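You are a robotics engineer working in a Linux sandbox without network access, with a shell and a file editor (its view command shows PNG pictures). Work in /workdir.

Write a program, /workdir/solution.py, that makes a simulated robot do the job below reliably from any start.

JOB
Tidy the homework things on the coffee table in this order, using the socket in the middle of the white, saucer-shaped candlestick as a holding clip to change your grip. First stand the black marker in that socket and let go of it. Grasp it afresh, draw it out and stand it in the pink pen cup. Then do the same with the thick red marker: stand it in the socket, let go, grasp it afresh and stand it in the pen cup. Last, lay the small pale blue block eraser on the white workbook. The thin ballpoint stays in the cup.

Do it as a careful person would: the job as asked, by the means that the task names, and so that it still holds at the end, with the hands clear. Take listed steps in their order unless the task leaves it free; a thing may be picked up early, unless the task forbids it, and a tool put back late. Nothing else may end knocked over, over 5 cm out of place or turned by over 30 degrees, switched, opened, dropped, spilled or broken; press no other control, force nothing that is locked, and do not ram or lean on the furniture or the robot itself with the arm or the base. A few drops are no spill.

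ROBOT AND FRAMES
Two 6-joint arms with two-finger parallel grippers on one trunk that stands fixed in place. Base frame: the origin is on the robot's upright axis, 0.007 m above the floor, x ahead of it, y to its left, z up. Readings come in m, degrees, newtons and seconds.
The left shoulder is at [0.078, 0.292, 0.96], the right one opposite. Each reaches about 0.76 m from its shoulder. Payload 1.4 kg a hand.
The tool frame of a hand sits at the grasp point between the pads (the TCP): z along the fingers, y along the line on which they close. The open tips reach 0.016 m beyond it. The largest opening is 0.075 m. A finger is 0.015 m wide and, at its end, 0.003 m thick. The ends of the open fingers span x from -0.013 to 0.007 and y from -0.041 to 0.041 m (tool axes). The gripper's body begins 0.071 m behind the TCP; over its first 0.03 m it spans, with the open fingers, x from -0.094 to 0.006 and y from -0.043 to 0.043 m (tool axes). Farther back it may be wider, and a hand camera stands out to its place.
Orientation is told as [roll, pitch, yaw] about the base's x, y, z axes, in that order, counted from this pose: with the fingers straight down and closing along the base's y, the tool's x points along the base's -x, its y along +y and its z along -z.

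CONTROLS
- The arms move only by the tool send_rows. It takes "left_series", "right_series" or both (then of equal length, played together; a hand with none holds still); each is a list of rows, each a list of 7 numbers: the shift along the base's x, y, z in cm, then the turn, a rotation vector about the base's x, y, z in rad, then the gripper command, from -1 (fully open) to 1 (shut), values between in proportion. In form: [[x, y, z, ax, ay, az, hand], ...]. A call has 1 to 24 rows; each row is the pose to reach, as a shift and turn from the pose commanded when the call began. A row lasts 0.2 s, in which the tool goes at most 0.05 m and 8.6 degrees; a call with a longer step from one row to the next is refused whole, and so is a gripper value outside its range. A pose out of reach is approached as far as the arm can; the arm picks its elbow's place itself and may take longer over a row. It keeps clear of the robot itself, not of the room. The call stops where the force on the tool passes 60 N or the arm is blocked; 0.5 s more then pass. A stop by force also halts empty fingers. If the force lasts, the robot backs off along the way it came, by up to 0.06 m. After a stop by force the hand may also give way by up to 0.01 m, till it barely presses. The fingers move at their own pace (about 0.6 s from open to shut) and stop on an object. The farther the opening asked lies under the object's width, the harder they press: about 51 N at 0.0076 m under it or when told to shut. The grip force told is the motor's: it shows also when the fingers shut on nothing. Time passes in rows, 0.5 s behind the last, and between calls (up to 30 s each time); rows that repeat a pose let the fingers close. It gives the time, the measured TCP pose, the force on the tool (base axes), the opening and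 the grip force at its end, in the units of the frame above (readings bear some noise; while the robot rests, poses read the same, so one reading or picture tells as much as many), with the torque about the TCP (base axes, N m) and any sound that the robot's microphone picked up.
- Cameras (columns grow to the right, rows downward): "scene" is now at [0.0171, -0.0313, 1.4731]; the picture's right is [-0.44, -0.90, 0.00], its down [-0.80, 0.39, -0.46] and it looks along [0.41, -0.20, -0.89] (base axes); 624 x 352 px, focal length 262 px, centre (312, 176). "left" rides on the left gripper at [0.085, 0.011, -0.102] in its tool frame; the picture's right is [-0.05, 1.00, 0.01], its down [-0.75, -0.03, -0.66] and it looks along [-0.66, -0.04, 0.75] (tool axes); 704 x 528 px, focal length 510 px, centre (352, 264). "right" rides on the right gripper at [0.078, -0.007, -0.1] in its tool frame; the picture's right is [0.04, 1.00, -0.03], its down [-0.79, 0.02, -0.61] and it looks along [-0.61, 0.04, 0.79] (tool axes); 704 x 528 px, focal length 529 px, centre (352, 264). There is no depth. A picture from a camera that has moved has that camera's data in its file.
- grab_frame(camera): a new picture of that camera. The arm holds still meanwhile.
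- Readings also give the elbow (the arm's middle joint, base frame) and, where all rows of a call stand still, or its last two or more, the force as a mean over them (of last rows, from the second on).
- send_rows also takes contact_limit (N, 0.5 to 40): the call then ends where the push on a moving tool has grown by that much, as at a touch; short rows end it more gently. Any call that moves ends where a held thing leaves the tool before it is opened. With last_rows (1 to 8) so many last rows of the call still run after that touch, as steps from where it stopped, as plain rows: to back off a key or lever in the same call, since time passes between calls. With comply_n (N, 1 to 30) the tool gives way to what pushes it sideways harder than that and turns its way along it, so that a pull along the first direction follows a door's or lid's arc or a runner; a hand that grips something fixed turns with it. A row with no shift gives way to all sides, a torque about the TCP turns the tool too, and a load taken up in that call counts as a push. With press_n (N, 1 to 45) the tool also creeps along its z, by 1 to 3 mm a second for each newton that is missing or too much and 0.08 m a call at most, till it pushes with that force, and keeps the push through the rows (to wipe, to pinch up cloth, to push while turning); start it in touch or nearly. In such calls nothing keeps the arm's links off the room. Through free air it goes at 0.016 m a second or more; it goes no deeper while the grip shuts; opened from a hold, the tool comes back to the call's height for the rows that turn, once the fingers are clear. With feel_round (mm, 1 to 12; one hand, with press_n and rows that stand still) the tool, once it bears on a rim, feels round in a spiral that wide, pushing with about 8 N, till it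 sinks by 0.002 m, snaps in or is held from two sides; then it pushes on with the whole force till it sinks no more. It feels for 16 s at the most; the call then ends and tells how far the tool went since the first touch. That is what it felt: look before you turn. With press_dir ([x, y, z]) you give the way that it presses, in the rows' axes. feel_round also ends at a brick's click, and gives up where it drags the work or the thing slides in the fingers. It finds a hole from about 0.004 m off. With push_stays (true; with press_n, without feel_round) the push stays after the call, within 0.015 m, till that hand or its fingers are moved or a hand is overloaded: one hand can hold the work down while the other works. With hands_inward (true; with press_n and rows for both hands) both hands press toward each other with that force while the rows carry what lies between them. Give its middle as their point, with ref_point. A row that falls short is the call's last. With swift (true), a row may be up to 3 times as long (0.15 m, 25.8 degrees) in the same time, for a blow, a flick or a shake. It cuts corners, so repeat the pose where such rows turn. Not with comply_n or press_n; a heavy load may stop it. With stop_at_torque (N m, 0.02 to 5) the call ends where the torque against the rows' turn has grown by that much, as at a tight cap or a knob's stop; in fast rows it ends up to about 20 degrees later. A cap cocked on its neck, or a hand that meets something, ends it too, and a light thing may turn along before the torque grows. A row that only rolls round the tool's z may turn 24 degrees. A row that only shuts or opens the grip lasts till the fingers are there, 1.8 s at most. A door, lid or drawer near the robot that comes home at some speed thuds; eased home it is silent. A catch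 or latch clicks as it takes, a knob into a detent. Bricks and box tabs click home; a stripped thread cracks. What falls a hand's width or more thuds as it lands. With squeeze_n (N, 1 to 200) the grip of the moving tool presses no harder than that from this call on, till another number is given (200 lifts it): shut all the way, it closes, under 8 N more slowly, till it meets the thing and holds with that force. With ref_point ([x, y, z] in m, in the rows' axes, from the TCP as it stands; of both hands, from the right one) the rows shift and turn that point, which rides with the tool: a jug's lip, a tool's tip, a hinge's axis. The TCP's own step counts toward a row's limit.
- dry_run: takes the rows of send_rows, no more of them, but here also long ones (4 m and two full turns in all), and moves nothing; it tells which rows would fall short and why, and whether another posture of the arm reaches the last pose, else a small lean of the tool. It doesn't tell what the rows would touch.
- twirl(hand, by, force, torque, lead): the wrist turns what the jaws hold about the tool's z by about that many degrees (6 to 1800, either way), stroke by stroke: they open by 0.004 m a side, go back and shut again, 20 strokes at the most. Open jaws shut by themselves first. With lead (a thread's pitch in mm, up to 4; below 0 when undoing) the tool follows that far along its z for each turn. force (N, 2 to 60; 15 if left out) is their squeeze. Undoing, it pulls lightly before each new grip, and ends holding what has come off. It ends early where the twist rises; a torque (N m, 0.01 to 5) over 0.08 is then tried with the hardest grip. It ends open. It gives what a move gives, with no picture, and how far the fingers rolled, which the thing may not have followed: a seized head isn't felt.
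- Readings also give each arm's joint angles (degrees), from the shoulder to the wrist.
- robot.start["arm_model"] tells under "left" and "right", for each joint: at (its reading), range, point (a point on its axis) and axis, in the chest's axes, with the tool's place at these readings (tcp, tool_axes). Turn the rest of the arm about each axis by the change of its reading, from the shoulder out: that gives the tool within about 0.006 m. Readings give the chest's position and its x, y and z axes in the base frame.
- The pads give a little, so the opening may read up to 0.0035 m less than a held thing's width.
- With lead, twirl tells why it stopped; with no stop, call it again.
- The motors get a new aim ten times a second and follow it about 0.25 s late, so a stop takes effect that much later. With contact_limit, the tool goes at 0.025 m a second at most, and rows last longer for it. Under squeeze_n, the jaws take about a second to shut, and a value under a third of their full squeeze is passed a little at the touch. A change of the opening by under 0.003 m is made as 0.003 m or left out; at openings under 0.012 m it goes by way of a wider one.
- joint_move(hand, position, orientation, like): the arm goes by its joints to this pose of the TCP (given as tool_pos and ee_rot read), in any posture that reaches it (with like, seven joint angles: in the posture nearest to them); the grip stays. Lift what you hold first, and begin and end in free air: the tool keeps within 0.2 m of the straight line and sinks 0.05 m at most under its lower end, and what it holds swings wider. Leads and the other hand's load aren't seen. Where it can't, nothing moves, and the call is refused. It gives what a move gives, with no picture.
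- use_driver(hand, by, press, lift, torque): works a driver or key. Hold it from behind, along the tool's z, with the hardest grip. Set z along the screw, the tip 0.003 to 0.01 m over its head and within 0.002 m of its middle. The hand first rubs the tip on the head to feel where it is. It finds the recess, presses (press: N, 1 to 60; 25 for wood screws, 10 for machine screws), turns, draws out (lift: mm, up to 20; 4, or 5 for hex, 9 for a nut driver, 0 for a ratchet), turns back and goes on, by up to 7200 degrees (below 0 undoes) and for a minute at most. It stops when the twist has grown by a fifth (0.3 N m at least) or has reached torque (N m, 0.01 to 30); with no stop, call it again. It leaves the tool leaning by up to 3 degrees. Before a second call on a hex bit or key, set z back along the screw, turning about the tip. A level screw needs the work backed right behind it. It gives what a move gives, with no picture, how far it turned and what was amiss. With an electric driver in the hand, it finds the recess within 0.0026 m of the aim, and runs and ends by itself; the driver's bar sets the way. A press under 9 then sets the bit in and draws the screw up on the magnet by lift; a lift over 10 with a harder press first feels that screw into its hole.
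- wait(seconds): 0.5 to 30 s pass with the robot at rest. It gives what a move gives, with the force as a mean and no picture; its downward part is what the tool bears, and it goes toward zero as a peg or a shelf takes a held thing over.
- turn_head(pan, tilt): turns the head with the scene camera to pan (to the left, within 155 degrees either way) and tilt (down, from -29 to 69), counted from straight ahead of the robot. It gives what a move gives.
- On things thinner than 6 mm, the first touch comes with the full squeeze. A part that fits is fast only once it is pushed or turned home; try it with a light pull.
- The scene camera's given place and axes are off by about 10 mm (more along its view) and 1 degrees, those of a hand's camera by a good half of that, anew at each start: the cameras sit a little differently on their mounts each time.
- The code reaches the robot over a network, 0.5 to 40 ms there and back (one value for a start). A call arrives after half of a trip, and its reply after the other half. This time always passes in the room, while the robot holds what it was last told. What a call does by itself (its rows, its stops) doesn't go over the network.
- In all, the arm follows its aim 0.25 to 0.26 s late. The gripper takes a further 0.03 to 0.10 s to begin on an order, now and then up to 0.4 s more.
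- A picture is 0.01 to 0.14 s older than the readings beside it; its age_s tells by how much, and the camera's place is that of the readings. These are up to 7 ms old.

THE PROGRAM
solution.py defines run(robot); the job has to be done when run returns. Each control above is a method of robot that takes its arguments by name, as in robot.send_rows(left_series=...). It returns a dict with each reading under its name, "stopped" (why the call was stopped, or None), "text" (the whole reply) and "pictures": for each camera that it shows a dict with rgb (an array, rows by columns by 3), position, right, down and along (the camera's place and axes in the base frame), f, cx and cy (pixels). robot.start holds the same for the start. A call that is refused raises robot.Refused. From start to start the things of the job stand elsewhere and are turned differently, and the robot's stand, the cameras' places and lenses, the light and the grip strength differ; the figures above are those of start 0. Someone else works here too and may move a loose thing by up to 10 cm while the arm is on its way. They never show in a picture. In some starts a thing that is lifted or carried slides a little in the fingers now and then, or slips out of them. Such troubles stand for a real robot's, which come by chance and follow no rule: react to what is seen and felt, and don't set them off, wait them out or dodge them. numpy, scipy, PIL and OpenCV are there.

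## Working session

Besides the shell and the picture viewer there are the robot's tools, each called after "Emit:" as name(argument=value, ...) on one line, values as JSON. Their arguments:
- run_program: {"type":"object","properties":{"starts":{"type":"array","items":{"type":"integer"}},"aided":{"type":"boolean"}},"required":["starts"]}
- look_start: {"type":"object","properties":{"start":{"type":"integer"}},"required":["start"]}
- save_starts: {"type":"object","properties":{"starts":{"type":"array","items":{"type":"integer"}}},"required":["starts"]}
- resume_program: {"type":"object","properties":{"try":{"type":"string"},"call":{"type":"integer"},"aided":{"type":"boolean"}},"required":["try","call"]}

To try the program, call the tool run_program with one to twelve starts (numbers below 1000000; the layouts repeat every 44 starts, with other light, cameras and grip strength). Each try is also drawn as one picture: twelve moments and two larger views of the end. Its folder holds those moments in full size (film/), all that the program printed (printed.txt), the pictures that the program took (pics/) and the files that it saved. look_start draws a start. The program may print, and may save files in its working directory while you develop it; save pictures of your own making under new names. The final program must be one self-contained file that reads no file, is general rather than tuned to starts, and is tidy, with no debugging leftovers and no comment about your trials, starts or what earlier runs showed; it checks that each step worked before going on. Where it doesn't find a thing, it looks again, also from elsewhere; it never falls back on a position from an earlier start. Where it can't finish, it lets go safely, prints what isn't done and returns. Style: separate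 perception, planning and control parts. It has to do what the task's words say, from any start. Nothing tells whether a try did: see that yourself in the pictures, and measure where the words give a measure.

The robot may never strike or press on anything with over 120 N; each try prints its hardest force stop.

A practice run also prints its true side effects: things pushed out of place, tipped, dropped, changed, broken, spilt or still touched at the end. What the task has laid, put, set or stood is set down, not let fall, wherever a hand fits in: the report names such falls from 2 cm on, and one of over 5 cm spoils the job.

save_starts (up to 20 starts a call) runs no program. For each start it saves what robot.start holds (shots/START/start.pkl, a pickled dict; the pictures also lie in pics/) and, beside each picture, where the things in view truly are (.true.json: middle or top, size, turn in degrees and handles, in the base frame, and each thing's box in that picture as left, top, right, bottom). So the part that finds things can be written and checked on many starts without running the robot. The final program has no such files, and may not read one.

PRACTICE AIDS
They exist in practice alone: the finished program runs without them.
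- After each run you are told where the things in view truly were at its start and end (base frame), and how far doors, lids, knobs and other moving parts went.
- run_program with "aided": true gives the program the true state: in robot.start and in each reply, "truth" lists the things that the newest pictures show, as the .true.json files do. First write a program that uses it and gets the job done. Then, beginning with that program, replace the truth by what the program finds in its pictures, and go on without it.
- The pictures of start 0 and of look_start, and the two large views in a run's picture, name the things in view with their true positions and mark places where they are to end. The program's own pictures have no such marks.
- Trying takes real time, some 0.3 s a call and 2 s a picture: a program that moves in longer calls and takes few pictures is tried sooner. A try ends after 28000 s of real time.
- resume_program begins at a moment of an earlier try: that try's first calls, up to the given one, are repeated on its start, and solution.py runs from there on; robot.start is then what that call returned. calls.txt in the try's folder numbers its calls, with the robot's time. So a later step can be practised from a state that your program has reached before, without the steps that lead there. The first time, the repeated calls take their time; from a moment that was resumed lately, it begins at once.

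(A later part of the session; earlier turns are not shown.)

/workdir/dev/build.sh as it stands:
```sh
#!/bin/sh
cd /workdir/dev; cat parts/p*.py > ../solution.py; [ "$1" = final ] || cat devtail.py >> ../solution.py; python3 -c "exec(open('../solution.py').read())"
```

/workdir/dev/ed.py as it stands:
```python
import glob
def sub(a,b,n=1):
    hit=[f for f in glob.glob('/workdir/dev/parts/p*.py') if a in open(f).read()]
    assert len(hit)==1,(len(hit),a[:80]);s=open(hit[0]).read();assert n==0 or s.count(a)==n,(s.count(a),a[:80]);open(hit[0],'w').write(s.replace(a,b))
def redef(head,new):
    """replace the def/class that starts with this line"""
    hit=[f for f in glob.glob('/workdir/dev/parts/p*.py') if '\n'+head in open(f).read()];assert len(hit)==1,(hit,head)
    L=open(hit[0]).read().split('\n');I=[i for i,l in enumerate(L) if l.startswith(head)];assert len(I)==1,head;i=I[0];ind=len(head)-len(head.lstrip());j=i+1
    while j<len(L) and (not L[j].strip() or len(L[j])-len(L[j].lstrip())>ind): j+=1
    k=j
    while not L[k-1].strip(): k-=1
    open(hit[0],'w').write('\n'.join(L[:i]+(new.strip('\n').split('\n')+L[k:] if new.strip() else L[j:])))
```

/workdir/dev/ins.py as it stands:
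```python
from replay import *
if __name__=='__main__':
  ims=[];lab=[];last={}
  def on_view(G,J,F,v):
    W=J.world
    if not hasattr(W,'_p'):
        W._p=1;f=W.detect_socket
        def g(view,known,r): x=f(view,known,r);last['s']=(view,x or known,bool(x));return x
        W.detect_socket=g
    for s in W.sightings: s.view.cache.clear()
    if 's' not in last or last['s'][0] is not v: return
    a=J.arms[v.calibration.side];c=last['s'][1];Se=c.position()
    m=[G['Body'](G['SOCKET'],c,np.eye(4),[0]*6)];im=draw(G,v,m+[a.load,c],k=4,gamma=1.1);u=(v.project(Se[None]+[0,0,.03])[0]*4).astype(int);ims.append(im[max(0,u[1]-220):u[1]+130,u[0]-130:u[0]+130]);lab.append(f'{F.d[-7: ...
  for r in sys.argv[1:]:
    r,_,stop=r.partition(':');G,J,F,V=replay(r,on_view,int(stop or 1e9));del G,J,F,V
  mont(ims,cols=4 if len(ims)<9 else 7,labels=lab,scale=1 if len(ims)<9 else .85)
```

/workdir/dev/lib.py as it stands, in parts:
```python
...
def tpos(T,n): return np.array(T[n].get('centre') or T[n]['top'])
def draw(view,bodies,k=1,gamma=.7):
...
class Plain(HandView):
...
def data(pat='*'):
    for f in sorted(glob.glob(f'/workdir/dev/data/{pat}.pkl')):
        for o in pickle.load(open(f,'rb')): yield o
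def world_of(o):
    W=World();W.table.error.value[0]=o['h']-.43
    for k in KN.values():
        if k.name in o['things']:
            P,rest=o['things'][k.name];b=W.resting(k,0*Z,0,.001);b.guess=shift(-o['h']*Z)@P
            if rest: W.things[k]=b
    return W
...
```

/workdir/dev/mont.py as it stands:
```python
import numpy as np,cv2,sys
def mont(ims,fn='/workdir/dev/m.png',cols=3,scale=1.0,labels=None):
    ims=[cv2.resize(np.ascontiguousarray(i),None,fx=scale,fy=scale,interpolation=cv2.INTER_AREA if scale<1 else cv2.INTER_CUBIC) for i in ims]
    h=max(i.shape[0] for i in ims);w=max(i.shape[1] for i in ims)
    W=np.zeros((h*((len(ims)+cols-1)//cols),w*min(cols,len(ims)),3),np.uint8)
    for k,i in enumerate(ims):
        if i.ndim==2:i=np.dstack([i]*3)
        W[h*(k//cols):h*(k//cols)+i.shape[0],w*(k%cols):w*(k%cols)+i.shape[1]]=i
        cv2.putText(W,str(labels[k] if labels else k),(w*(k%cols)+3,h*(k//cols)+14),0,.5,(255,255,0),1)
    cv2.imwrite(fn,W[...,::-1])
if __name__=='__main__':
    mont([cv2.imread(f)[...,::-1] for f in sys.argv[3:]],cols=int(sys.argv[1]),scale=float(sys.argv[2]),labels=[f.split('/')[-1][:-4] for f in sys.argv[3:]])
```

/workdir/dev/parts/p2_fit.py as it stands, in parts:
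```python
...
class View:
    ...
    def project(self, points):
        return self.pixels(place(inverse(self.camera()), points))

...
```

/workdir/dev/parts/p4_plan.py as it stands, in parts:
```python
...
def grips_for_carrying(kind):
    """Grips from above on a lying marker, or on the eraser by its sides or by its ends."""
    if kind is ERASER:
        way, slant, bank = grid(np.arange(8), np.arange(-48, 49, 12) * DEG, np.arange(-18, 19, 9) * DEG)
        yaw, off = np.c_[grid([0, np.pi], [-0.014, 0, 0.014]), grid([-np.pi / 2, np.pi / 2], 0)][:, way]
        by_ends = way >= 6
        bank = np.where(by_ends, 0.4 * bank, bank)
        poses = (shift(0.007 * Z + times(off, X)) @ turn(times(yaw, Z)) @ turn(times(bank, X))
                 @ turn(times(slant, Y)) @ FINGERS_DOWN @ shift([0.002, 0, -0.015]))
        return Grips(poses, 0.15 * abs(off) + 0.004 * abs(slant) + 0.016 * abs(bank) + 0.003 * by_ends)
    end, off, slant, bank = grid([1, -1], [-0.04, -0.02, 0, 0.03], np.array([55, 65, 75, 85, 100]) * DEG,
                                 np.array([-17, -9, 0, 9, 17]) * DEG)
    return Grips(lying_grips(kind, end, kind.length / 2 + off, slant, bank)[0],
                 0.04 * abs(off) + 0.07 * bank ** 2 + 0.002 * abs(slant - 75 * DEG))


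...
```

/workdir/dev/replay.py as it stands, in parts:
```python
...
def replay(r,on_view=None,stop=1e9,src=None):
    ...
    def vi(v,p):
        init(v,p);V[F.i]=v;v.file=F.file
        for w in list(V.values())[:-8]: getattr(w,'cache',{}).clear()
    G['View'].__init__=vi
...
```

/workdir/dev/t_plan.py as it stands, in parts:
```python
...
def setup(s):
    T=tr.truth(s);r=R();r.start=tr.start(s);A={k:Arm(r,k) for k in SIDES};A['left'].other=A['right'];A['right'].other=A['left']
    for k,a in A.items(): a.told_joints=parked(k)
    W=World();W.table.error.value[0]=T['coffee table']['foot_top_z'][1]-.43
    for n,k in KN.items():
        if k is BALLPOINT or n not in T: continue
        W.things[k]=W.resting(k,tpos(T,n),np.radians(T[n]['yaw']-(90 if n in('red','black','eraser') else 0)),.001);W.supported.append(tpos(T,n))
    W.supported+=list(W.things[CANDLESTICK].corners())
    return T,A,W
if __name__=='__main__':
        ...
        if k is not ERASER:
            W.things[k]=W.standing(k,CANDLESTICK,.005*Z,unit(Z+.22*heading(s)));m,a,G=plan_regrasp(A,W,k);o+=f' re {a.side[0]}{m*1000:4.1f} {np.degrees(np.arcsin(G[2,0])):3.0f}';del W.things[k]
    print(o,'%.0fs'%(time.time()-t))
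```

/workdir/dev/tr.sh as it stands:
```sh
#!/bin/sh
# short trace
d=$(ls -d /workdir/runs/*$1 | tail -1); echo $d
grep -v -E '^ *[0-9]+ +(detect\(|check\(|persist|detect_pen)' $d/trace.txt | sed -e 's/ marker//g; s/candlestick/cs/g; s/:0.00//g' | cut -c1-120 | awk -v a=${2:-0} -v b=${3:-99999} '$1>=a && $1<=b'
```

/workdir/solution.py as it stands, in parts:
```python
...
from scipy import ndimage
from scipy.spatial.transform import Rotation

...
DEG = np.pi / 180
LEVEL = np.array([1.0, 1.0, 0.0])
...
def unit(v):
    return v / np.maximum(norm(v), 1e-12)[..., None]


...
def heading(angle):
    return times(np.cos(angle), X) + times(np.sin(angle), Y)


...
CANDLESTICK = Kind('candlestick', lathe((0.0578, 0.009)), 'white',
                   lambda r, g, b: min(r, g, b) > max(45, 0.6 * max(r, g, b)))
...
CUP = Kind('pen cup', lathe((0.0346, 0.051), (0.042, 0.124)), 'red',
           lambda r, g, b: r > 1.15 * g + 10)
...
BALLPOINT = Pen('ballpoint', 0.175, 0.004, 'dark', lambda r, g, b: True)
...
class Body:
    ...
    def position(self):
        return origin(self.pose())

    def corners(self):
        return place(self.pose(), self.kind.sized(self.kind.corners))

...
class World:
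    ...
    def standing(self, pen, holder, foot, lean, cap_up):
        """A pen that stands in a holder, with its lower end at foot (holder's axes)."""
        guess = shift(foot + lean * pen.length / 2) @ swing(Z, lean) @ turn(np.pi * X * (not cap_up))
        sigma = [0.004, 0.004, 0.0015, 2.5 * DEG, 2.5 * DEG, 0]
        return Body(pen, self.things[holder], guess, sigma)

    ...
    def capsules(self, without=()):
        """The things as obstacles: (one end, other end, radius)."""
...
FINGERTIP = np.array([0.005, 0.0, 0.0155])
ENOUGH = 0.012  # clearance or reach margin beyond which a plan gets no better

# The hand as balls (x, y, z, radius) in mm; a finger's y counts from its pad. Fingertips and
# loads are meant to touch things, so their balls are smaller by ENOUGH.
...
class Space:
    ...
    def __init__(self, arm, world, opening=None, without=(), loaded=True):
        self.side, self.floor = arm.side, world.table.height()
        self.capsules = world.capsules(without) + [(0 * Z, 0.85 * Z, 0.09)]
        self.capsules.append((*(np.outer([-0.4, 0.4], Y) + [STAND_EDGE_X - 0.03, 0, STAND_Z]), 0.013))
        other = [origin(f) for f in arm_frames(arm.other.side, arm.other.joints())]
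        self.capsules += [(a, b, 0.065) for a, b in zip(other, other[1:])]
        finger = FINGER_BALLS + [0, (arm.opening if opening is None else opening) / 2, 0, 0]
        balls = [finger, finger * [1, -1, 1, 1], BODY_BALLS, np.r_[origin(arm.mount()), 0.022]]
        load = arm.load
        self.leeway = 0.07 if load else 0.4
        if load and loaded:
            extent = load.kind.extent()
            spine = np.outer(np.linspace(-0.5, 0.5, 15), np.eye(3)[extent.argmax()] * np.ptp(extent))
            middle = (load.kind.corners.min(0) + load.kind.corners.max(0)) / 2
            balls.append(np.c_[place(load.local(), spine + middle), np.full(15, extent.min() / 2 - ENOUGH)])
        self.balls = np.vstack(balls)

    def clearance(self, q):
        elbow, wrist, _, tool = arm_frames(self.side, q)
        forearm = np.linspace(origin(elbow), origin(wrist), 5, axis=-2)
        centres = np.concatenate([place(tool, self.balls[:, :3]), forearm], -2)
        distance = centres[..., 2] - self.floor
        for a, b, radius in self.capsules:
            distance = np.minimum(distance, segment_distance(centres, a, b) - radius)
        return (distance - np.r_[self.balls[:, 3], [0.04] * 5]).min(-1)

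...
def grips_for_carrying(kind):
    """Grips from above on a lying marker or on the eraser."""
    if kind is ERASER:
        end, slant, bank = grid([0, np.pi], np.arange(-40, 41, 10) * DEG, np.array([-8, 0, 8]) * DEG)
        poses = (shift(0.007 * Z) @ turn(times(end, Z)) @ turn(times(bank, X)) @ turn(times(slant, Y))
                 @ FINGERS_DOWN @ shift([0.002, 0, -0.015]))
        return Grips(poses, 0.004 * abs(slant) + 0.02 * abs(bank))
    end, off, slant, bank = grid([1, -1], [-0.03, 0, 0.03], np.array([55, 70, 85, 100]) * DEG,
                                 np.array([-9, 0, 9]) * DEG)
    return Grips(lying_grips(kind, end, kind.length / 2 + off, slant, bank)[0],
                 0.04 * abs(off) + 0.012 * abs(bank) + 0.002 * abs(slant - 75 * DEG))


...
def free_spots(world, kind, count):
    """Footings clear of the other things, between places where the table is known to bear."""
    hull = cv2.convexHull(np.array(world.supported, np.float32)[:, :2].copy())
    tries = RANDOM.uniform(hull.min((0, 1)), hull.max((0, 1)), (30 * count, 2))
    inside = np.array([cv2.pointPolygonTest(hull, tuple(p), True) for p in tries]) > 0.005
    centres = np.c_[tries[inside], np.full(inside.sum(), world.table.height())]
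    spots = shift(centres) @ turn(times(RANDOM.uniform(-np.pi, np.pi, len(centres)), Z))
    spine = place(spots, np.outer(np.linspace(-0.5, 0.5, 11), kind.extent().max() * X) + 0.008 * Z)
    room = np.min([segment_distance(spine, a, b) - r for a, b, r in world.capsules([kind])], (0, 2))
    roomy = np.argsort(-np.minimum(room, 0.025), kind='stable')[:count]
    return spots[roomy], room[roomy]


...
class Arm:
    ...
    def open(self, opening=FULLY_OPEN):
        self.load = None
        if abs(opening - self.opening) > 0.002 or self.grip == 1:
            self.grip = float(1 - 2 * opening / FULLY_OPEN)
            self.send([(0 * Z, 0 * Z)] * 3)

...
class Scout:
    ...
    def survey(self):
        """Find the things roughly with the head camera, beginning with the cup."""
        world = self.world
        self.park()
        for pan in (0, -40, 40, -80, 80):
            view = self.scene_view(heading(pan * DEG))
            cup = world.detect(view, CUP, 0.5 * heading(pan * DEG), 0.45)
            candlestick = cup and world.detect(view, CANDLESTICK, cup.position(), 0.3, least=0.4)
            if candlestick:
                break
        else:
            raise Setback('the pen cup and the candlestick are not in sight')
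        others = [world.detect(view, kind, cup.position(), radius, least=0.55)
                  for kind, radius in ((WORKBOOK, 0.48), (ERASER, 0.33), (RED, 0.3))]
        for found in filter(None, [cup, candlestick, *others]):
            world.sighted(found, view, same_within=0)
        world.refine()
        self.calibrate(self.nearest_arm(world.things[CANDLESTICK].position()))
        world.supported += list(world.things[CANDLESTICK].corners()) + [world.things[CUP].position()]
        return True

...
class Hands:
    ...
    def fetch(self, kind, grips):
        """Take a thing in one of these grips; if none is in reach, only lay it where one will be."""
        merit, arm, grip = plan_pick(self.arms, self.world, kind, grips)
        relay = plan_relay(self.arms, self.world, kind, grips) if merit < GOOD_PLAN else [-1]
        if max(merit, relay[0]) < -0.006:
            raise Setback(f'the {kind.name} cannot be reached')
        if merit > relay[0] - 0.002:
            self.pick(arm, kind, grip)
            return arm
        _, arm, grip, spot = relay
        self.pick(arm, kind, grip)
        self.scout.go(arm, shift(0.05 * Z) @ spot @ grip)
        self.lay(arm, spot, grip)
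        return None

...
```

```bash
cd /workdir/dev && cat > e9.py <<'EOF'
from ed import *
sub("[-0.04, -0.02, 0, 0.03], np.array([55, 65, 75, 85, 100]) * DEG","[-0.04, -0.02, 0, 0.03], np.array([42, 55, 70, 85, 100]) * DEG")
sub("0.002 * abs(slant - 75 * DEG))","0.008 * (slant - 75 * DEG) ** 2)")
sub("if max(merit, relay[0]) < -0.006:","if max(merit, relay[0]) < -0.02:")
sub("world.supported += list(world.things[CANDLESTICK].corners()) + [world.things[CUP].position()]","world.supported += [world.things[kind].position() for kind in (CUP, CANDLESTICK)]")
sub("    hull = cv2.convexHull(np.array(world.supported, np.float32)[:, :2].copy())\n","    borne = np.vstack([world.supported, world.things[CANDLESTICK].corners()])\n    hull = cv2.convexHull(borne[:, :2].astype(np.float32))\n")
sub('''        distance = centres[..., 2] - self.floor
''','''        height = centres[..., 2] - self.floor
        explored = EXPLORED_RADIUS - self.explored.query(centres[..., :2])[0]
        distance = np.clip(explored, height - CLUTTER_HEIGHT, height)
''')
sub('''        self.capsules = world.capsules(without) + [''','''        self.explored = KDTree(np.reshape(world.supported + list(world.last_place.values()), (-1, 3))[:, :2])
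        self.capsules = world.capsules(without) + [''')
sub("from scipy.spatial.transform import Rotation","from scipy.spatial import KDTree\nfrom scipy.spatial.transform import Rotation")
sub("ENOUGH = 0.012  # clearance or reach margin beyond which a plan gets no better\n","ENOUGH = 0.012  # clearance or reach margin beyond which a plan gets no better\nEXPLORED_RADIUS, CLUTTER_HEIGHT = 0.25, 0.15  # farther from the known things, others may stand\n")
EOF
python3 e9.py; python3 - <<'EOF'
s=open('/workdir/dev/t_plan.py').read()
s=s.replace("    W.supported+=list(W.things[CANDLESTICK].corners())\n","    if 'ballpoint pen' in T: d=unit((tpos(T,'ballpoint pen')-tpos(T,'pen cup'))*LEVEL);W.things[BALLPOINT]=W.standing(BALLPOINT,CUP,-.012*d,unit(Z+.4*d))\n")
s=s.replace("del W.things[k]\n","d=heading(s*2.+k.length*100);W.things[k]=W.standing(k,CUP,-.012*d,unit(Z+.38*d))\n")
open('/workdir/dev/t_plan.py','w').write(s)
EOF
export OMP_NUM_THREADS=1; (python3 t_plan.py 0 > o0 &  python3 t_plan.py 1 > o1; wait); sort -n o0 o1 | grep -E 'relay .( [0-4]|-)'; python3 t_plan.py 57 101;  ./build.sh; sed -i "s/        for w in list(V.values())\[:-8\]: getattr(w,'cache',{}).clear()//" replay.py; sed -i '/s.view.cache.clear/d' ins.py; python3 -m pyflakes ../solution.py 2>&1 | head
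```

```text
13 | r-120.3  77 relay l 6.4 re r 9.8  10 | r-145.3  77 relay r-16.5 re r 9.8  10 | l-80.2  90 relay r 5.2 8s
18 | l 11.0  62             re l 7.2  56 | l 11.0  62             re l 4.4  32 | r  3.1  54 relay l 4.1 2s
32 | r-129.2  72 relay l 8.1 re r 9.9  10 | r-141.7  72 relay l 7.7 re r 9.9  10 | l-80.2  90 relay r 3.7 10s
57 | r-120.3  77 relay l 6.4 re r 9.8  10 | r-145.3  77 relay r-16.5 re r 9.8  10 | l-80.2  90 relay r 4.0 8s
101 | r-120.3  77 relay l 6.4 re r 9.8  10 | r-145.3  77 relay r-16.3 re r 9.8  10 | l-80.2  90 relay r 5.7 7s
python3.13: No module named pyflakes
```

Emit:
run_program(starts=[0,2,4,16], aided=true)

```text
start 0: the program ran to its end; ended at 614 s after 355 calls; force stops 0; side effects: none; picture: runs/013_start0/film.png
truly, at the start (base frame, m): marker middle [0.348, -0.032, 0.421], turned -89.0 degrees; white candlestick top [0.485, 0.196, 0.419], turned 1.0 degrees; marker middle [0.345, -0.057, 0.421], turned -89.0 degrees; eraser middle [0.364, 0.125, 0.427], turned -179.0 degrees; workbook middle [0.501, -0.282, 0.421], turned -35.0 degrees; ballpoint pen middle [0.497, 0.015, 0.5], turned 113.0 degrees; pen cup middle [0.515, 0.023, 0.476], turned 114.0 degrees; enamel candlestick middle [0.498, 0.197, 0.431], turned 1.0 degrees; coffee table middle [0.496, 0.056, 0.204], turned -91.0 degrees
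truly, at the end (base frame, m): marker middle [0.505, 0.051, 0.525], turned 71.0 degrees; white candlestick top [0.484, 0.197, 0.419], turned 2.0 degrees; marker middle [0.517, 0.012, 0.51], turned -56.0 degrees; eraser middle [0.503, -0.282, 0.441], turned 135.0 degrees; workbook middle [0.501, -0.282, 0.421], turned -35.0 degrees
Trying again: the red marker is not to be found.
Trying again: the eraser is not seen where it was.

start 2: the program ran to its end; ended at 528 s after 291 calls; force stops 0; side effects: none; picture: runs/013_start2/film.png
truly, at the start (base frame, m): marker middle [0.399, -0.133, 0.461], turned -92.0 degrees; white candlestick top [0.563, 0.141, 0.459], turned -2.0 degrees; marker middle [0.396, -0.063, 0.461], turned -92.0 degrees; eraser middle [0.424, 0.029, 0.467], turned 142.0 degrees; workbook middle [0.615, -0.333, 0.46], turned 170.0 degrees; enamel candlestick middle [0.576, 0.14, 0.471], turned -2.0 degrees; ballpoint pen middle [0.601, -0.042, 0.54], turned -75.0 degrees; pen cup middle [0.582, -0.048, 0.516], turned -74.0 degrees; coffee table middle [0.567, 0.001, 0.231], turned -93.0 degrees
truly, at the end (base frame, m): marker middle [0.592, -0.058, 0.565], turned 134.0 degrees; white candlestick top [0.565, 0.141, 0.459], turned -2.0 degrees; marker middle [0.396, -0.063, 0.461], turned -92.0 degrees; eraser middle [0.424, 0.029, 0.467], turned 142.0 degrees; workbook middle [0.615, -0.333, 0.46], turned 170.0 degrees
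Trying again: the black marker is not seen where it was.
Trying again: the black marker is not to be found.
Trying again: the black marker is not to be found.
Trying again: no viewpoint is in reach.
Trying again: no viewpoint is in reach.
Trying again: no viewpoint is in reach.
Not done, as no viewpoint is in reach: stand the black marker in the cup; stand the red marker in the cup; lay the eraser on the workbook.

start 4: the program ran to its end; ended at 600 s after 328 calls; force stops 0; side effects: none; picture: runs/013_start4/film.png
truly, at the start (base frame, m): marker middle [0.386, -0.055, 0.431], turned -87.0 degrees; white candlestick top [0.517, 0.179, 0.429], turned 3.0 degrees; pen cup top [0.545, 0.02, 0.428], turned -87.0 degrees; marker middle [0.383, -0.079, 0.431], turned -87.0 degrees; eraser middle [0.348, 0.008, 0.438], turned 151.0 degrees; workbook middle [0.561, -0.257, 0.431], turned 170.0 degrees; ballpoint pen middle [0.564, 0.022, 0.51], turned -88.0 degrees; pen cup middle [0.545, 0.02, 0.486], turned -87.0 degrees; enamel candlestick middle [0.529, 0.179, 0.441], turned 3.0 degrees; coffee table middle [0.532, 0.039, 0.212], turned -89.0 degrees; glass middle [0.676, 0.415, 0.489], turned -87.0 degrees
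truly, at the end (base frame, m): marker middle [0.545, 0.029, 0.535], turned -66.0 degrees; white candlestick top [0.517, 0.179, 0.429], turned 3.0 degrees; marker middle [0.383, -0.079, 0.431], turned -87.0 degrees; eraser middle [0.348, 0.008, 0.438], turned 151.0 degrees; workbook middle [0.561, -0.257, 0.431], turned 170.0 degrees
Trying again: the black marker is not seen where it was.
Trying again: the black marker is not seen where it was.
Trying again: the black marker is not seen where it was.
Trying again: the fingers did not shut on the black marker.
Trying again: the fingers did not shut on the black marker.
Trying again: the fingers did not shut on the black marker.
Not done, as the fingers did not shut on the black marker: stand the black marker in the cup; stand the red marker in the cup; lay the eraser on the workbook.

start 16: the program ran to its end; ended at 1165 s after 580 calls; force stops 0; side effects: none; picture: runs/013_start16/film.png
truly, at the start (base frame, m): marker middle [0.417, -0.069, 0.426], turned -90.0 degrees; white candlestick top [0.562, 0.157, 0.424], turned 0.0 degrees; marker middle [0.413, -0.093, 0.426], turned -90.0 degrees; eraser middle [0.407, 0.115, 0.431], turned 87.0 degrees; workbook middle [0.614, -0.288, 0.425], turned -171.0 degrees; ballpoint pen middle [0.563, -0.002, 0.505], turned 43.0 degrees; enamel candlestick middle [0.574, 0.157, 0.436], turned 0.0 degrees; pen cup middle [0.577, -0.016, 0.481], turned 44.0 degrees; coffee table middle [0.568, 0.017, 0.206], turned -92.0 degrees
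truly, at the end (base frame, m): marker middle [0.572, 0.011, 0.527], turned 92.0 degrees; white candlestick top [0.57, 0.158, 0.424], turned 1.0 degrees; marker middle [0.567, -0.027, 0.515], turned 143.0 degrees; eraser middle [0.407, 0.115, 0.431], turned 87.0 degrees; workbook middle [0.614, -0.288, 0.425], turned -171.0 degrees
Trying again: the red marker is not to be found.
Trying again: the red marker is not to be found.
Trying again: the red marker is not to be found.
Trying again: the red marker is not to be found.
Trying again: the red marker is not to be found.
Trying again: the red marker is not to be found.
Not done, as the red marker is not to be found: stand the red marker in the cup; lay the eraser on the workbook.
```

```bash
cd /workdir/dev && for r in 0 2; do ./tr.sh 013_start$r | head -90 | cut -c1-90 | tr -s ' ' | paste -sd'|' ; done; for r in 4 16; do ./tr.sh 013_start$r | head -100 | cut -c1-90 | tr -s ' ' | paste -sd'|' ; done
```

```text
/workdir/runs/013_start0| 0 survey() -> True| 17 look_over_table() -> True| 17 find(eraser) -> True| 19 find(red) -> True| 23 find(workbook) -> True| 40 find_standing(ballpoint pen cup) -> True| 44 detect_standing(ballpoint pen cup) -> ballpoint:0.76| 44 advance_marker(black) -> False| 44 locate(black)| 44 find(black) -> True| 48 plan_pick(black) -> 0.0120 left| 53 track_pen(black) -> True| 57 touch_down(left) -> -0.0030| 61 grasp(left black:0.41)| 63 deliver(left)| 66 detect_socket(cs 0.0160) -> cs| 66 measure_held(black) -> black:0.31| 69 detect_socket(cs 0.0030) -> cs| 69 measure_held(black) -> black:0.45| 72 detect_socket(cs 0.0030) -> cs| 72 measure_held(black) -> black:0.44| 74 touch_down(left 0.0120 [-0. -0. -1.]) -> inf| 81 touch_down(left 0.0200 [-0. -0. -1.]) -> 0.0081| 93 advance_marker(black) ->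 False| 93 locate(black) -> cs| 93 find_standing(black cs) -> True| 97 detect_standing(black cs) -> black:0.60| 97 plan_regrasp(black) -> 0.0118 left| 99 track_pen(black) -> True|103 grasp(left black:0.62)|108 deliver(left)|110 measure_held(black) -> black:0.58|112 touch_down(left 0.0250 [ 0.03 -0.05 -1. ]) -> -0.0030|134 advance_marker(black) -> True|134 locate(black) -> pen cup|134 find_standing(black pen cup) -> True|138 detect_standing(black pen cup) -> None|138 detect_standing(ballpoint pen cup) -> ballpoint:0.63|140 detect_standing(black pen cup) -> None|140 detect_standing(ballpoint pen cup) -> ballpoint:0.62|142 detect_standing(black pen cup) -> black:0.72|142 detect_standing(ballpoint pen cup) -> ballpoint:0.65|142 advance_marker(red) -> False|142 locate(red)|142 find(red) -> True|145 plan_pick(red) -> 0.0080 left|149 track_pen(red) -> True|153 touch_down(left) -> -0.0053|157 grasp(left red:0.55)|159 deliver(left)|162 detect_socket(cs 0.0160) -> cs|162 measure_held(red) -> red:0.56|165 detect_socket(cs 0.0030) -> cs|165 measure_held(red) -> red:0.47|168 detect_socket(cs 0.0030) -> cs|168 measure_held(red) -> red:0.57|169 touch_down(left 0.0120 [-0. -0. -1.]) -> inf|176 touch_down(left 0.0200 [-0. -0. -1.]) -> 0.0055|187 advance_marker(red) -> False|187 locate(red) -> cs|187 find_standing(red cs) -> True|191 detect_standing(red cs) -> red:0.70|191 plan_regrasp(red) -> 0.0108 left|193 track_pen(red) -> True|197 grasp(left red:0.68)|202 deliver(left)|205 measure_held(red) -> red:0.50|207 touch_down(left 0.0250 [ 0.02 0.05 -1. ]) -> -0.0001|230 advance_marker(red) !! the red is not to be found|230 locate(red) !! the red is not to be found|230 find_standing(red pen cup) -> False|234 detect_standing(black pen cup) -> black:0.68|234 detect_standing(red pen cup) -> None|234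 detect_standing(ballpoint pen cup) -> ballpoint:0.64|236 detect_standing(black pen cup) -> black:0.70|236 detect_standing(red pen cup) -> None|236 detect_standing(ballpoint pen cup) -> ballpoint:0.59|238 detect_standing(black pen cup) -> black:0.68|238 detect_standing(red pen cup) -> None|238 detect_standing(ballpoint pen cup) -> ballpoint:0.68|238 find_standing(red cs) -> False|242 detect_standing(red cs) -> None|244 detect_standing(red cs) -> None|246 detect_standing(red cs) -> None|246 find(red) -> False|250 glance(red)|269 advance_marker(red) -> True|269 locate(red) -> pen cup|269 find(red) -> False
/workdir/runs/013_start2| 0 survey() -> True| 17 look_over_table() -> True| 17 find(eraser) -> True| 19 find(red) -> True| 23 find(workbook) -> True| 41 find_standing(ballpoint pen cup) -> True| 45 detect_standing(ballpoint pen cup) -> ballpoint:0.70| 45 advance_marker(black) -> False| 45 locate(black)| 45 find(black) -> True| 49 plan_pick(black) -> -0.0183 left| 49 plan_relay(black) -> 0.0091 right| 51 track_pen(black) -> True| 55 touch_down(right) -> -0.0017| 60 grasp(right black:0.43)| 64 touch_down(right) -> 0.0002| 76 advance_marker(black) !! the black is not seen where it was| 76 locate(black)| 76 find(black) -> True| 78 plan_pick(black) -> 0.0079 left| 82 track_pen(black) -> False| 82 advance_marker(black) -> False| 82 locate(black)| 82 find(black) -> True| 88 plan_pick(black) -> -0.0792 left| 88 plan_relay(black) -> 0.0091 right| 90 track_pen(black) -> True| 94 touch_down(right) -> -0.0011| 99 grasp(right black:0.39)|103 touch_down(right) -> -0.0004|115 advance_marker(black) -> False|115 locate(black)|115 find(black) -> True|117 plan_pick(black) -> 0.0080 left|121 track_pen(black) -> True|125 touch_down(left) -> -0.0036|129 grasp(left black:0.46)|131 deliver(left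)|134 detect_socket(cs 0.0160) -> cs|134 measure_held(black) -> black:0.47|137 detect_socket(cs 0.0030) -> cs|137 measure_held(black) -> black:0.49|140 detect_socket(cs 0.0030) -> cs|140 measure_held(black) -> black:0.48|141 touch_down(left 0.0120 [-0. -0. -1.]) -> inf|149 touch_down(left 0.0200 [-0. -0. -1.]) -> -0.0013|158 advance_marker(black) -> False|158 locate(black) -> cs|158 find_standing(black cs) -> True|162 detect_standing(black cs) -> black:0.58|162 plan_regrasp(black) -> 0.0048 right|166 track_pen(black) -> True|170 grasp(right black:0.46)|175 deliver(right)|177 measure_held(black) -> black:0.49|180 touch_down(right 0.0250 [-0.03 0.05 -1. ]) -> 0.0001|203 advance_marker(black) !! the black is not to be found|203 locate(black) !! the black is not to be found|203 find_standing(black pen cup) -> False|207 detect_standing(black pen cup) -> None|207 detect_standing(ballpoint pen cup) -> ballpoint:0.64|209 detect_standing(black pen cup) -> None|209 detect_standing(ballpoint pen cup) -> ballpoint:0.63|211 detect_standing(black pen cup) -> None|211 detect_standing(ballpoint pen cup) -> ballpoint:0.61|211 find_standing(black cs) -> False|216 detect_standing(black cs) -> None|218 detect_standing(black cs) -> None|220 detect_standing(black cs) -> None|220 find(black) -> False|222 glance(black)|249 advance_marker(black) !! the black is not to be found|249 locate(black) !! the black is not to be found|249 find(black) -> False|251 glance(black)|269 find_standing(black cs) -> False|274 detect_standing(black cs) -> None|276 detect_standing(black cs) -> None|278 detect_standing(black cs) -> None|278 find_standing(black pen cup) -> False|282 detect_standing(black pen cup) -> None|282 detect_standing(ballpoint pen cup) -> ballpoint:0.74|285 detect_standing(black pen cup) -> None|285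 detect_standing(ballpoint pen cup) -> ballpoint:0.73|287 detect_standing(black pen cup) -> None|287 detect_standing(ballpoint pen cup) -> ballpoint:0.73|287 advance_marker(black) !! no viewpoint is in reach|287 locate(black) !! no viewpoint is in reach|287 find(black) !! no viewpoint is in reach
/workdir/runs/013_start4| 0 survey() -> True| 17 look_over_table() -> True| 17 find(eraser) -> True| 19 find(red) -> True| 23 find(workbook) -> True| 41 find_standing(ballpoint pen cup) -> True| 45 detect_standing(ballpoint pen cup) -> ballpoint:0.79| 45 advance_marker(black) -> False| 45 locate(black)| 45 find(black) -> True| 50 plan_pick(black) -> 0.0108 left| 55 track_pen(black) -> True| 59 touch_down(left) -> -0.0017| 64 grasp(left black:0.42)| 66 deliver(left)| 69 detect_socket(cs 0.0160) -> cs| 69 measure_held(black) -> black:0.50| 72 detect_socket(cs 0.0030) -> cs| 72 measure_held(black) -> black:0.43| 75 detect_socket(cs 0.0030) -> cs| 75 measure_held(black) -> black:0.45| 76 touch_down(left 0.0120 [-0. -0. -1.]) -> inf| 84 touch_down(left 0.0200 [-0. -0. -1.]) -> 0.0034| 94 advance_marker(black) !! the black is not seen where it was| 94 locate(black) -> cs| 94 find_standing(black cs) -> True| 98 detect_standing(black cs) -> None|100 detect_standing(black cs) -> black:0.54|100 plan_regrasp(black) -> 0.0087 left|102 track_pen(black) -> False|102 advance_marker(black) !! the black is not seen where it was|102 locate(black)|102 find_standing(black cs) -> False|106 detect_standing(black cs) -> None|108 detect_standing(black cs) -> None|110 detect_standing(black cs) -> None|110 find_standing(black pen cup) -> False|114 detect_standing(black pen cup) -> None|114 detect_standing(ballpoint pen cup) -> ballpoint:0.65|116 detect_standing(black pen cup) -> None|116 detect_standing(ballpoint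 pen cup) -> ballpoint:0.73|118 detect_standing(black pen cup) -> None|118 detect_standing(ballpoint pen cup) -> ballpoint:0.73|118 find(black) -> True|120 glance(black)|134 plan_pick(black) -> -0.1627 left|134 plan_relay(black) -> 0.0096 right|136 track_pen(black) -> False|136 advance_marker(black) -> False|136 locate(black) -> cs|136 find(black) -> False|144 glance(black)|175 find_standing(black cs) -> True|179 detect_standing(black cs) -> black:0.58|179 plan_regrasp(black) -> 0.0094 left|181 track_pen(black) -> True|185 grasp(left black:0.60)|190 deliver(left)|193 measure_held(black) -> black:0.62|195 touch_down(left 0.0250 [ 0.02 -0.05 -1. ]) -> 0.0008|218 advance_marker(black) !! the black is not seen where it was|218 locate(black)|218 find_standing(black pen cup) -> False|222 detect_standing(black pen cup) -> None|222 detect_standing(ballpoint pen cup) -> None|224 detect_standing(black pen cup) -> None|224 detect_standing(ballpoint pen cup) -> ballpoint:0.55|226 detect_standing(black pen cup) -> None|226 detect_standing(ballpoint pen cup) -> ballpoint:0.67|226 find_standing(black cs) -> False|230 detect_standing(black cs) -> None|232 detect_standing(black cs) -> None|234 detect_standing(black cs) -> None|234 find(black) -> True|236 glance(black)|250 plan_pick(black) -> 0.0009 left|250 plan_relay(black) -> 0.0069 right|252 track_pen(black) -> False|252 advance_marker(black) !! the fingers did not shut on the black|252 locate(black)|252 find(black) -> True|258 plan_pick(black) -> -0.1705 left|258 plan_relay(black) -> 0.0089 right|260 track_pen(black) -> True|264 touch_down(right) -> -0.0017|269 grasp(right black:0.47) !! the fingers did not shut on the black|273 advance_marker(black) !! the fingers did not shut on the black|273 locate(black)|273 find(black) -> True|275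 plan_pick(black) -> -0.1644 left|275 plan_relay(black) -> 0.0071 right|277 track_pen(black) -> True|281 touch_down(right) -> -0.0043|285 grasp(right black:0.28) !! the fingers did not shut on the black|289 advance_marker(black) !! the fingers did not shut on the black|289 locate(black)|289 find(black) -> True|291 plan_pick(black) -> -0.1651 left|291 plan_relay(black) -> 0.0093 right
/workdir/runs/013_start16| 0 survey() -> True| 17 look_over_table() -> True| 17 find(eraser) -> True| 19 find(red) -> True| 23 find(workbook) -> True| 40 find_standing(ballpoint pen cup) -> True| 44 detect_standing(ballpoint pen cup) -> ballpoint:0.76| 44 advance_marker(black) -> False| 44 locate(black)| 44 find(black) -> True| 48 plan_pick(black) -> 0.0067 left| 53 track_pen(black) -> True| 57 touch_down(left) -> -0.0039| 61 grasp(left black:0.45)| 63 deliver(left)| 66 detect_socket(cs 0.0160) -> cs| 66 measure_held(black) -> black:0.52| 69 detect_socket(cs 0.0030) -> None| 69 measure_held(black) -> black:0.50| 72 detect_socket(cs 0.0030) -> cs| 72 measure_held(black) -> black:0.49| 74 touch_down(left 0.0120 [-0. -0.05 -1. ]) -> inf| 81 touch_down(left 0.0200 [-0. -0.05 -1. ]) -> -0.0013| 90 advance_marker(black) -> False| 90 locate(black) -> cs| 90 find_standing(black cs) -> True| 94 detect_standing(black cs) -> black:0.59| 94 plan_regrasp(black) -> 0.0051 left| 96 track_pen(black) -> True|100 grasp(left black:0.45)|105 deliver(left)|107 measure_held(black) -> black:0.38|110 touch_down(left 0.0250 [-0.03 -0.05 -1. ]) -> -0.0004|133 advance_marker(black) -> True|133 locate(black) -> pen cup|133 find_standing(black pen cup) -> True|137 detect_standing(black pen cup) -> black:0.60|137 detect_standing(ballpoint pen cup) -> ballpoint:0.56|137 advance_marker(red) -> False|137 locate(red)|137 find(red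) -> True|141 plan_pick(red) -> -0.0621 left|141 plan_relay(red) -> 0.0105 right|143 track_pen(red) -> True|147 touch_down(right) -> -0.0010|152 grasp(right red:0.50)|156 touch_down(right) -> 0.0013|169 advance_marker(red) -> False|169 locate(red)|169 find(red) -> True|171 plan_pick(red) -> 0.0104 left|175 track_pen(red) -> True|179 touch_down(left) -> 0.0002|185 grasp(left red:0.59)|187 deliver(left)|189 detect_socket(cs 0.0160) -> cs|189 measure_held(red) -> red:0.73|192 detect_socket(cs 0.0030) -> cs|192 measure_held(red) -> red:0.68|195 detect_socket(cs 0.0030) -> cs|195 measure_held(red) -> red:0.68|196 touch_down(left 0.0120 [-0. -0. -1.]) -> inf|204 touch_down(left 0.0200 [-0. -0. -1.]) -> -0.0013|213 advance_marker(red) -> False|213 locate(red) -> cs|213 find_standing(red cs) -> True|217 detect_standing(red cs) -> red:0.78|217 plan_regrasp(red) -> 0.0051 left|219 track_pen(red) -> True|223 grasp(left red:0.48)|228 deliver(left)|230 measure_held(red) -> red:0.48|233 touch_down(left 0.0250 [ 0.03 0.05 -1. ]) -> -0.0006|256 advance_marker(red) !! the red is not to be found|256 locate(red) !! the red is not to be found|256 find_standing(red pen cup) -> False|261 detect_standing(black pen cup) -> black:0.59|261 detect_standing(red pen cup) -> None|261 detect_standing(ballpoint pen cup) -> None|263 detect_standing(black pen cup) -> black:0.62|263 detect_standing(red pen cup) -> None|263 detect_standing(ballpoint pen cup) -> ballpoint:0.56|265 detect_standing(black pen cup) -> black:0.70|265 detect_standing(red pen cup) -> None|265 detect_standing(ballpoint pen cup) -> ballpoint:0.57|265 find_standing(red cs) -> False|269 detect_standing(red cs) -> None|271 detect_standing(red cs) -> None|273 detect_standing(red cs) -> None|273 find(red) -> False|275 glance(red)|302 advance_marker(red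) !! the red is not to be found|302 locate(red) !! the red is not to be found|302 find(red) -> False|304 glance(red)|333 find_standing(red cs) -> False|339 detect_standing(red cs) -> None|341 detect_standing(red cs) -> None|343 detect_standing(red cs) -> None
```

```bash
cd /workdir/dev && export OMP_NUM_THREADS=1; (timeout 560 python3 dump.py 013_start0 013_start2 & timeout 560 python3 dump.py 013_start4 013_start16; wait); ls data; cat > v.py <<'EOF'
"""v.py kind half run:i,i ..."""
from lib import *
ims=[];lab=[];w=int(sys.argv[2])
for a in sys.argv[3:]:
    r,I=a.split(':');D={o['i']:o for o in data(r.replace('_','_start'))}
    for i in I.split(','):
        o=D[int(i)];v=Plain(o);W=world_of(o);u=v.project(W.things[CUP if sys.argv[1]=='cup' else CANDLESTICK].position()[None]+.12*Z)[0].astype(int);u=np.clip(u,w,[704-w,528-w])
        ims.append(draw(v,[W.things[CUP],W.things[CANDLESTICK]],gamma=.8)[u[1]-w:u[1]+w,u[0]-w:u[0]+w]);lab.append(f'{r} {i}')
mont(ims,cols=1700//(2*w),labels=lab)
EOF
python3 v.py cup 140 013_0:136,138,140,232,234,236 013_2:205,207,209,280,282,285 013_4:220,222,224,226
```

```text
010_start23.pkl
011_start0.pkl
011_start16.pkl
011_start4.pkl
012_start0.pkl
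012_start16.pkl
012_start2.pkl
012_start23.pkl
012_start4.pkl
012_start5.pklTraceback (most recent call last):
  File "/workdir/dev/dump.py", line 17, in <module>
    G,J,F,V=replay(r,on_view)
            ~~~~~~^^^^^^^^^^^
  File "/workdir/dev/replay.py", line 40, in replay
    try: J[0].run();hook(F)
         ~~~~~~~~^^
  File "/workdir/runs/013_start4/solution.py", line 2013, in run
    self.persist(parts[name])
    ~~~~~~~~~~~~^^^^^^^^^^^^^
  File "/workdir/runs/013_start4/solution.py", line 2056, in g
    r = f(*a, **k); TRACE[i] += ' -> ' + _short(r) if r is not None or name.startswith('detect') else ''; return r
  File "/workdir/runs/013_start4/solution.py", line 1955, in persist
    if advance():
       ~~~~~~~^^
  File "/workdir/runs/013_start4/solution.py", line 2056, in g
    r = f(*a, **k); TRACE[i] += ' -> ' + _short(r) if r is not None or name.startswith('detect') else ''; return r
  File "/workdir/runs/013_start4/solution.py", line 1637, in survey
    self.calibrate(self.nearest_arm(world.things[CANDLESTICK].position()))
    ~~~~~~~~~~~~~~^^^^^^^^^^^^^^^^^^^^^^^^^^^^^^^^^^^^^^^^^^^^^^^^^^^^^^^^
  File "/workdir/runs/013_start4/solution.py", line 1668, in calibrate
    self.travel(arm, joints)
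    ~~~~~~~~~~~^^^^^^^^^^^^^
  File "/workdir/runs/013_start4/solution.py", line 1588, in travel
    arm.follow(waypoints)
    ~~~~~~~~~~^^^^^^^^^^^
  File "/workdir/runs/013_start4/solution.py", line 1498, in follow
    self.send(zip(origin(part) - origin(start), turn_of(part @ inverse(start))))
    ~~~~~~~~~^^^^^^^^^^^^^^^^^^^^^^^^^^^^^^^^^^^^^^^^^^^^^^^^^^^^^^^^^^^^^^^^^^^
  File "/workdir/runs/013_start4/solution.py", line 1472, in send
    reply = self.robot.send_rows(**{self.side + '_series': rows})
  File "/workdir/runs/013_start4/solution.py", line 2039, in call
    r = getattr(s.r, name)(**k); s.log(name, k, r); return r
  File "/workdir/dev/replay.py", line 17, in call
    if s.hook: s.hook(s)
               ~~~~~~^^^
  File "/workdir/dev/replay.py", line 38, in hook
    if F.i and F.i in V and on_view: on_view(G,J[0],F,V[F.i])
                                     ~~~~~~~^^^^^^^^^^^^^^^^^
  File "/workdir/dev/dump.py", line 8, in on_view
    a=J.arms[v.calibration.side]
             ^^^^^^^^^^^^^^^^^^
AttributeError: 'Calibration' object has no attribute 'side'
Traceback (most recent call last):
  File "/workdir/dev/dump.py", line 17, in <module>
    G,J,F,V=replay(r,on_view)
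            ~~~~~~^^^^^^^^^^^
  File "/workdir/dev/replay.py", line 40, in replay
    try: J[0].run();hook(F)
         ~~~~~~~~^^
  File "/workdir/runs/013_start0/solution.py", line 2013, in run
    self.persist(parts[name])
    ~~~~~~~~~~~~^^^^^^^^^^^^^
  File "/workdir/runs/013_start0/solution.py", line 2056, in g
    r = f(*a, **k); TRACE[i] += ' -> ' + _short(r) if r is not None or name.startswith('detect') else ''; return r
  File "/workdir/runs/013_start0/solution.py", line 1955, in persist
    if advance():
       ~~~~~~~^^
  File "/workdir/runs/013_start0/solution.py", line 2056, in g
    r = f(*a, **k); TRACE[i] += ' -> ' + _short(r) if r is not None or name.startswith('detect') else ''; return r
  File "/workdir/runs/013_start0/solution.py", line 1637, in survey
    self.calibrate(self.nearest_arm(world.things[CANDLESTICK].position()))
    ~~~~~~~~~~~~~~^^^^^^^^^^^^^^^^^^^^^^^^^^^^^^^^^^^^^^^^^^^^^^^^^^^^^^^^
  File "/workdir/runs/013_start0/solution.py", line 1668, in calibrate
    self.travel(arm, joints)
    ~~~~~~~~~~~^^^^^^^^^^^^^
  File "/workdir/runs/013_start0/solution.py", line 1588, in travel
    arm.follow(waypoints)
    ~~~~~~~~~~^^^^^^^^^^^
  File "/workdir/runs/013_start0/solution.py", line 1498, in follow
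    self.send(zip(origin(part) - origin(start), turn_of(part @ inverse(start))))
    ~~~~~~~~~^^^^^^^^^^^^^^^^^^^^^^^^^^^^^^^^^^^^^^^^^^^^^^^^^^^^^^^^^^^^^^^^^^^
  File "/workdir/runs/013_start0/solution.py", line 1472, in send
    reply = self.robot.send_rows(**{self.side + '_series': rows})
  File "/workdir/runs/013_start0/solution.py", line 2039, in call
    r = getattr(s.r, name)(**k); s.log(name, k, r); return r
  File "/workdir/dev/replay.py", line 17, in call
    if s.hook: s.hook(s)
               ~~~~~~^^^
  File "/workdir/dev/replay.py", line 38, in hook
    if F.i and F.i in V and on_view: on_view(G,J[0],F,V[F.i])
                                     ~~~~~~~^^^^^^^^^^^^^^^^^
  File "/workdir/dev/dump.py", line 8, in on_view
    a=J.arms[v.calibration.side]
             ^^^^^^^^^^^^^^^^^^
AttributeError: 'Calibration' object has no attribute 'side'
Traceback (most recent call last):
  File "/workdir/dev/v.py", line 7, in <module>
    o=D[int(i)];v=Plain(o);W=world_of(o);u=v.project(W.things[CUP if sys.argv[1]=='cup' else CANDLESTICK].position()[None]+.12*Z)[0].astype(int);u=np.clip(u,w,[704-w,528-w])
      ~^^^^^^^^
KeyError: 136
```

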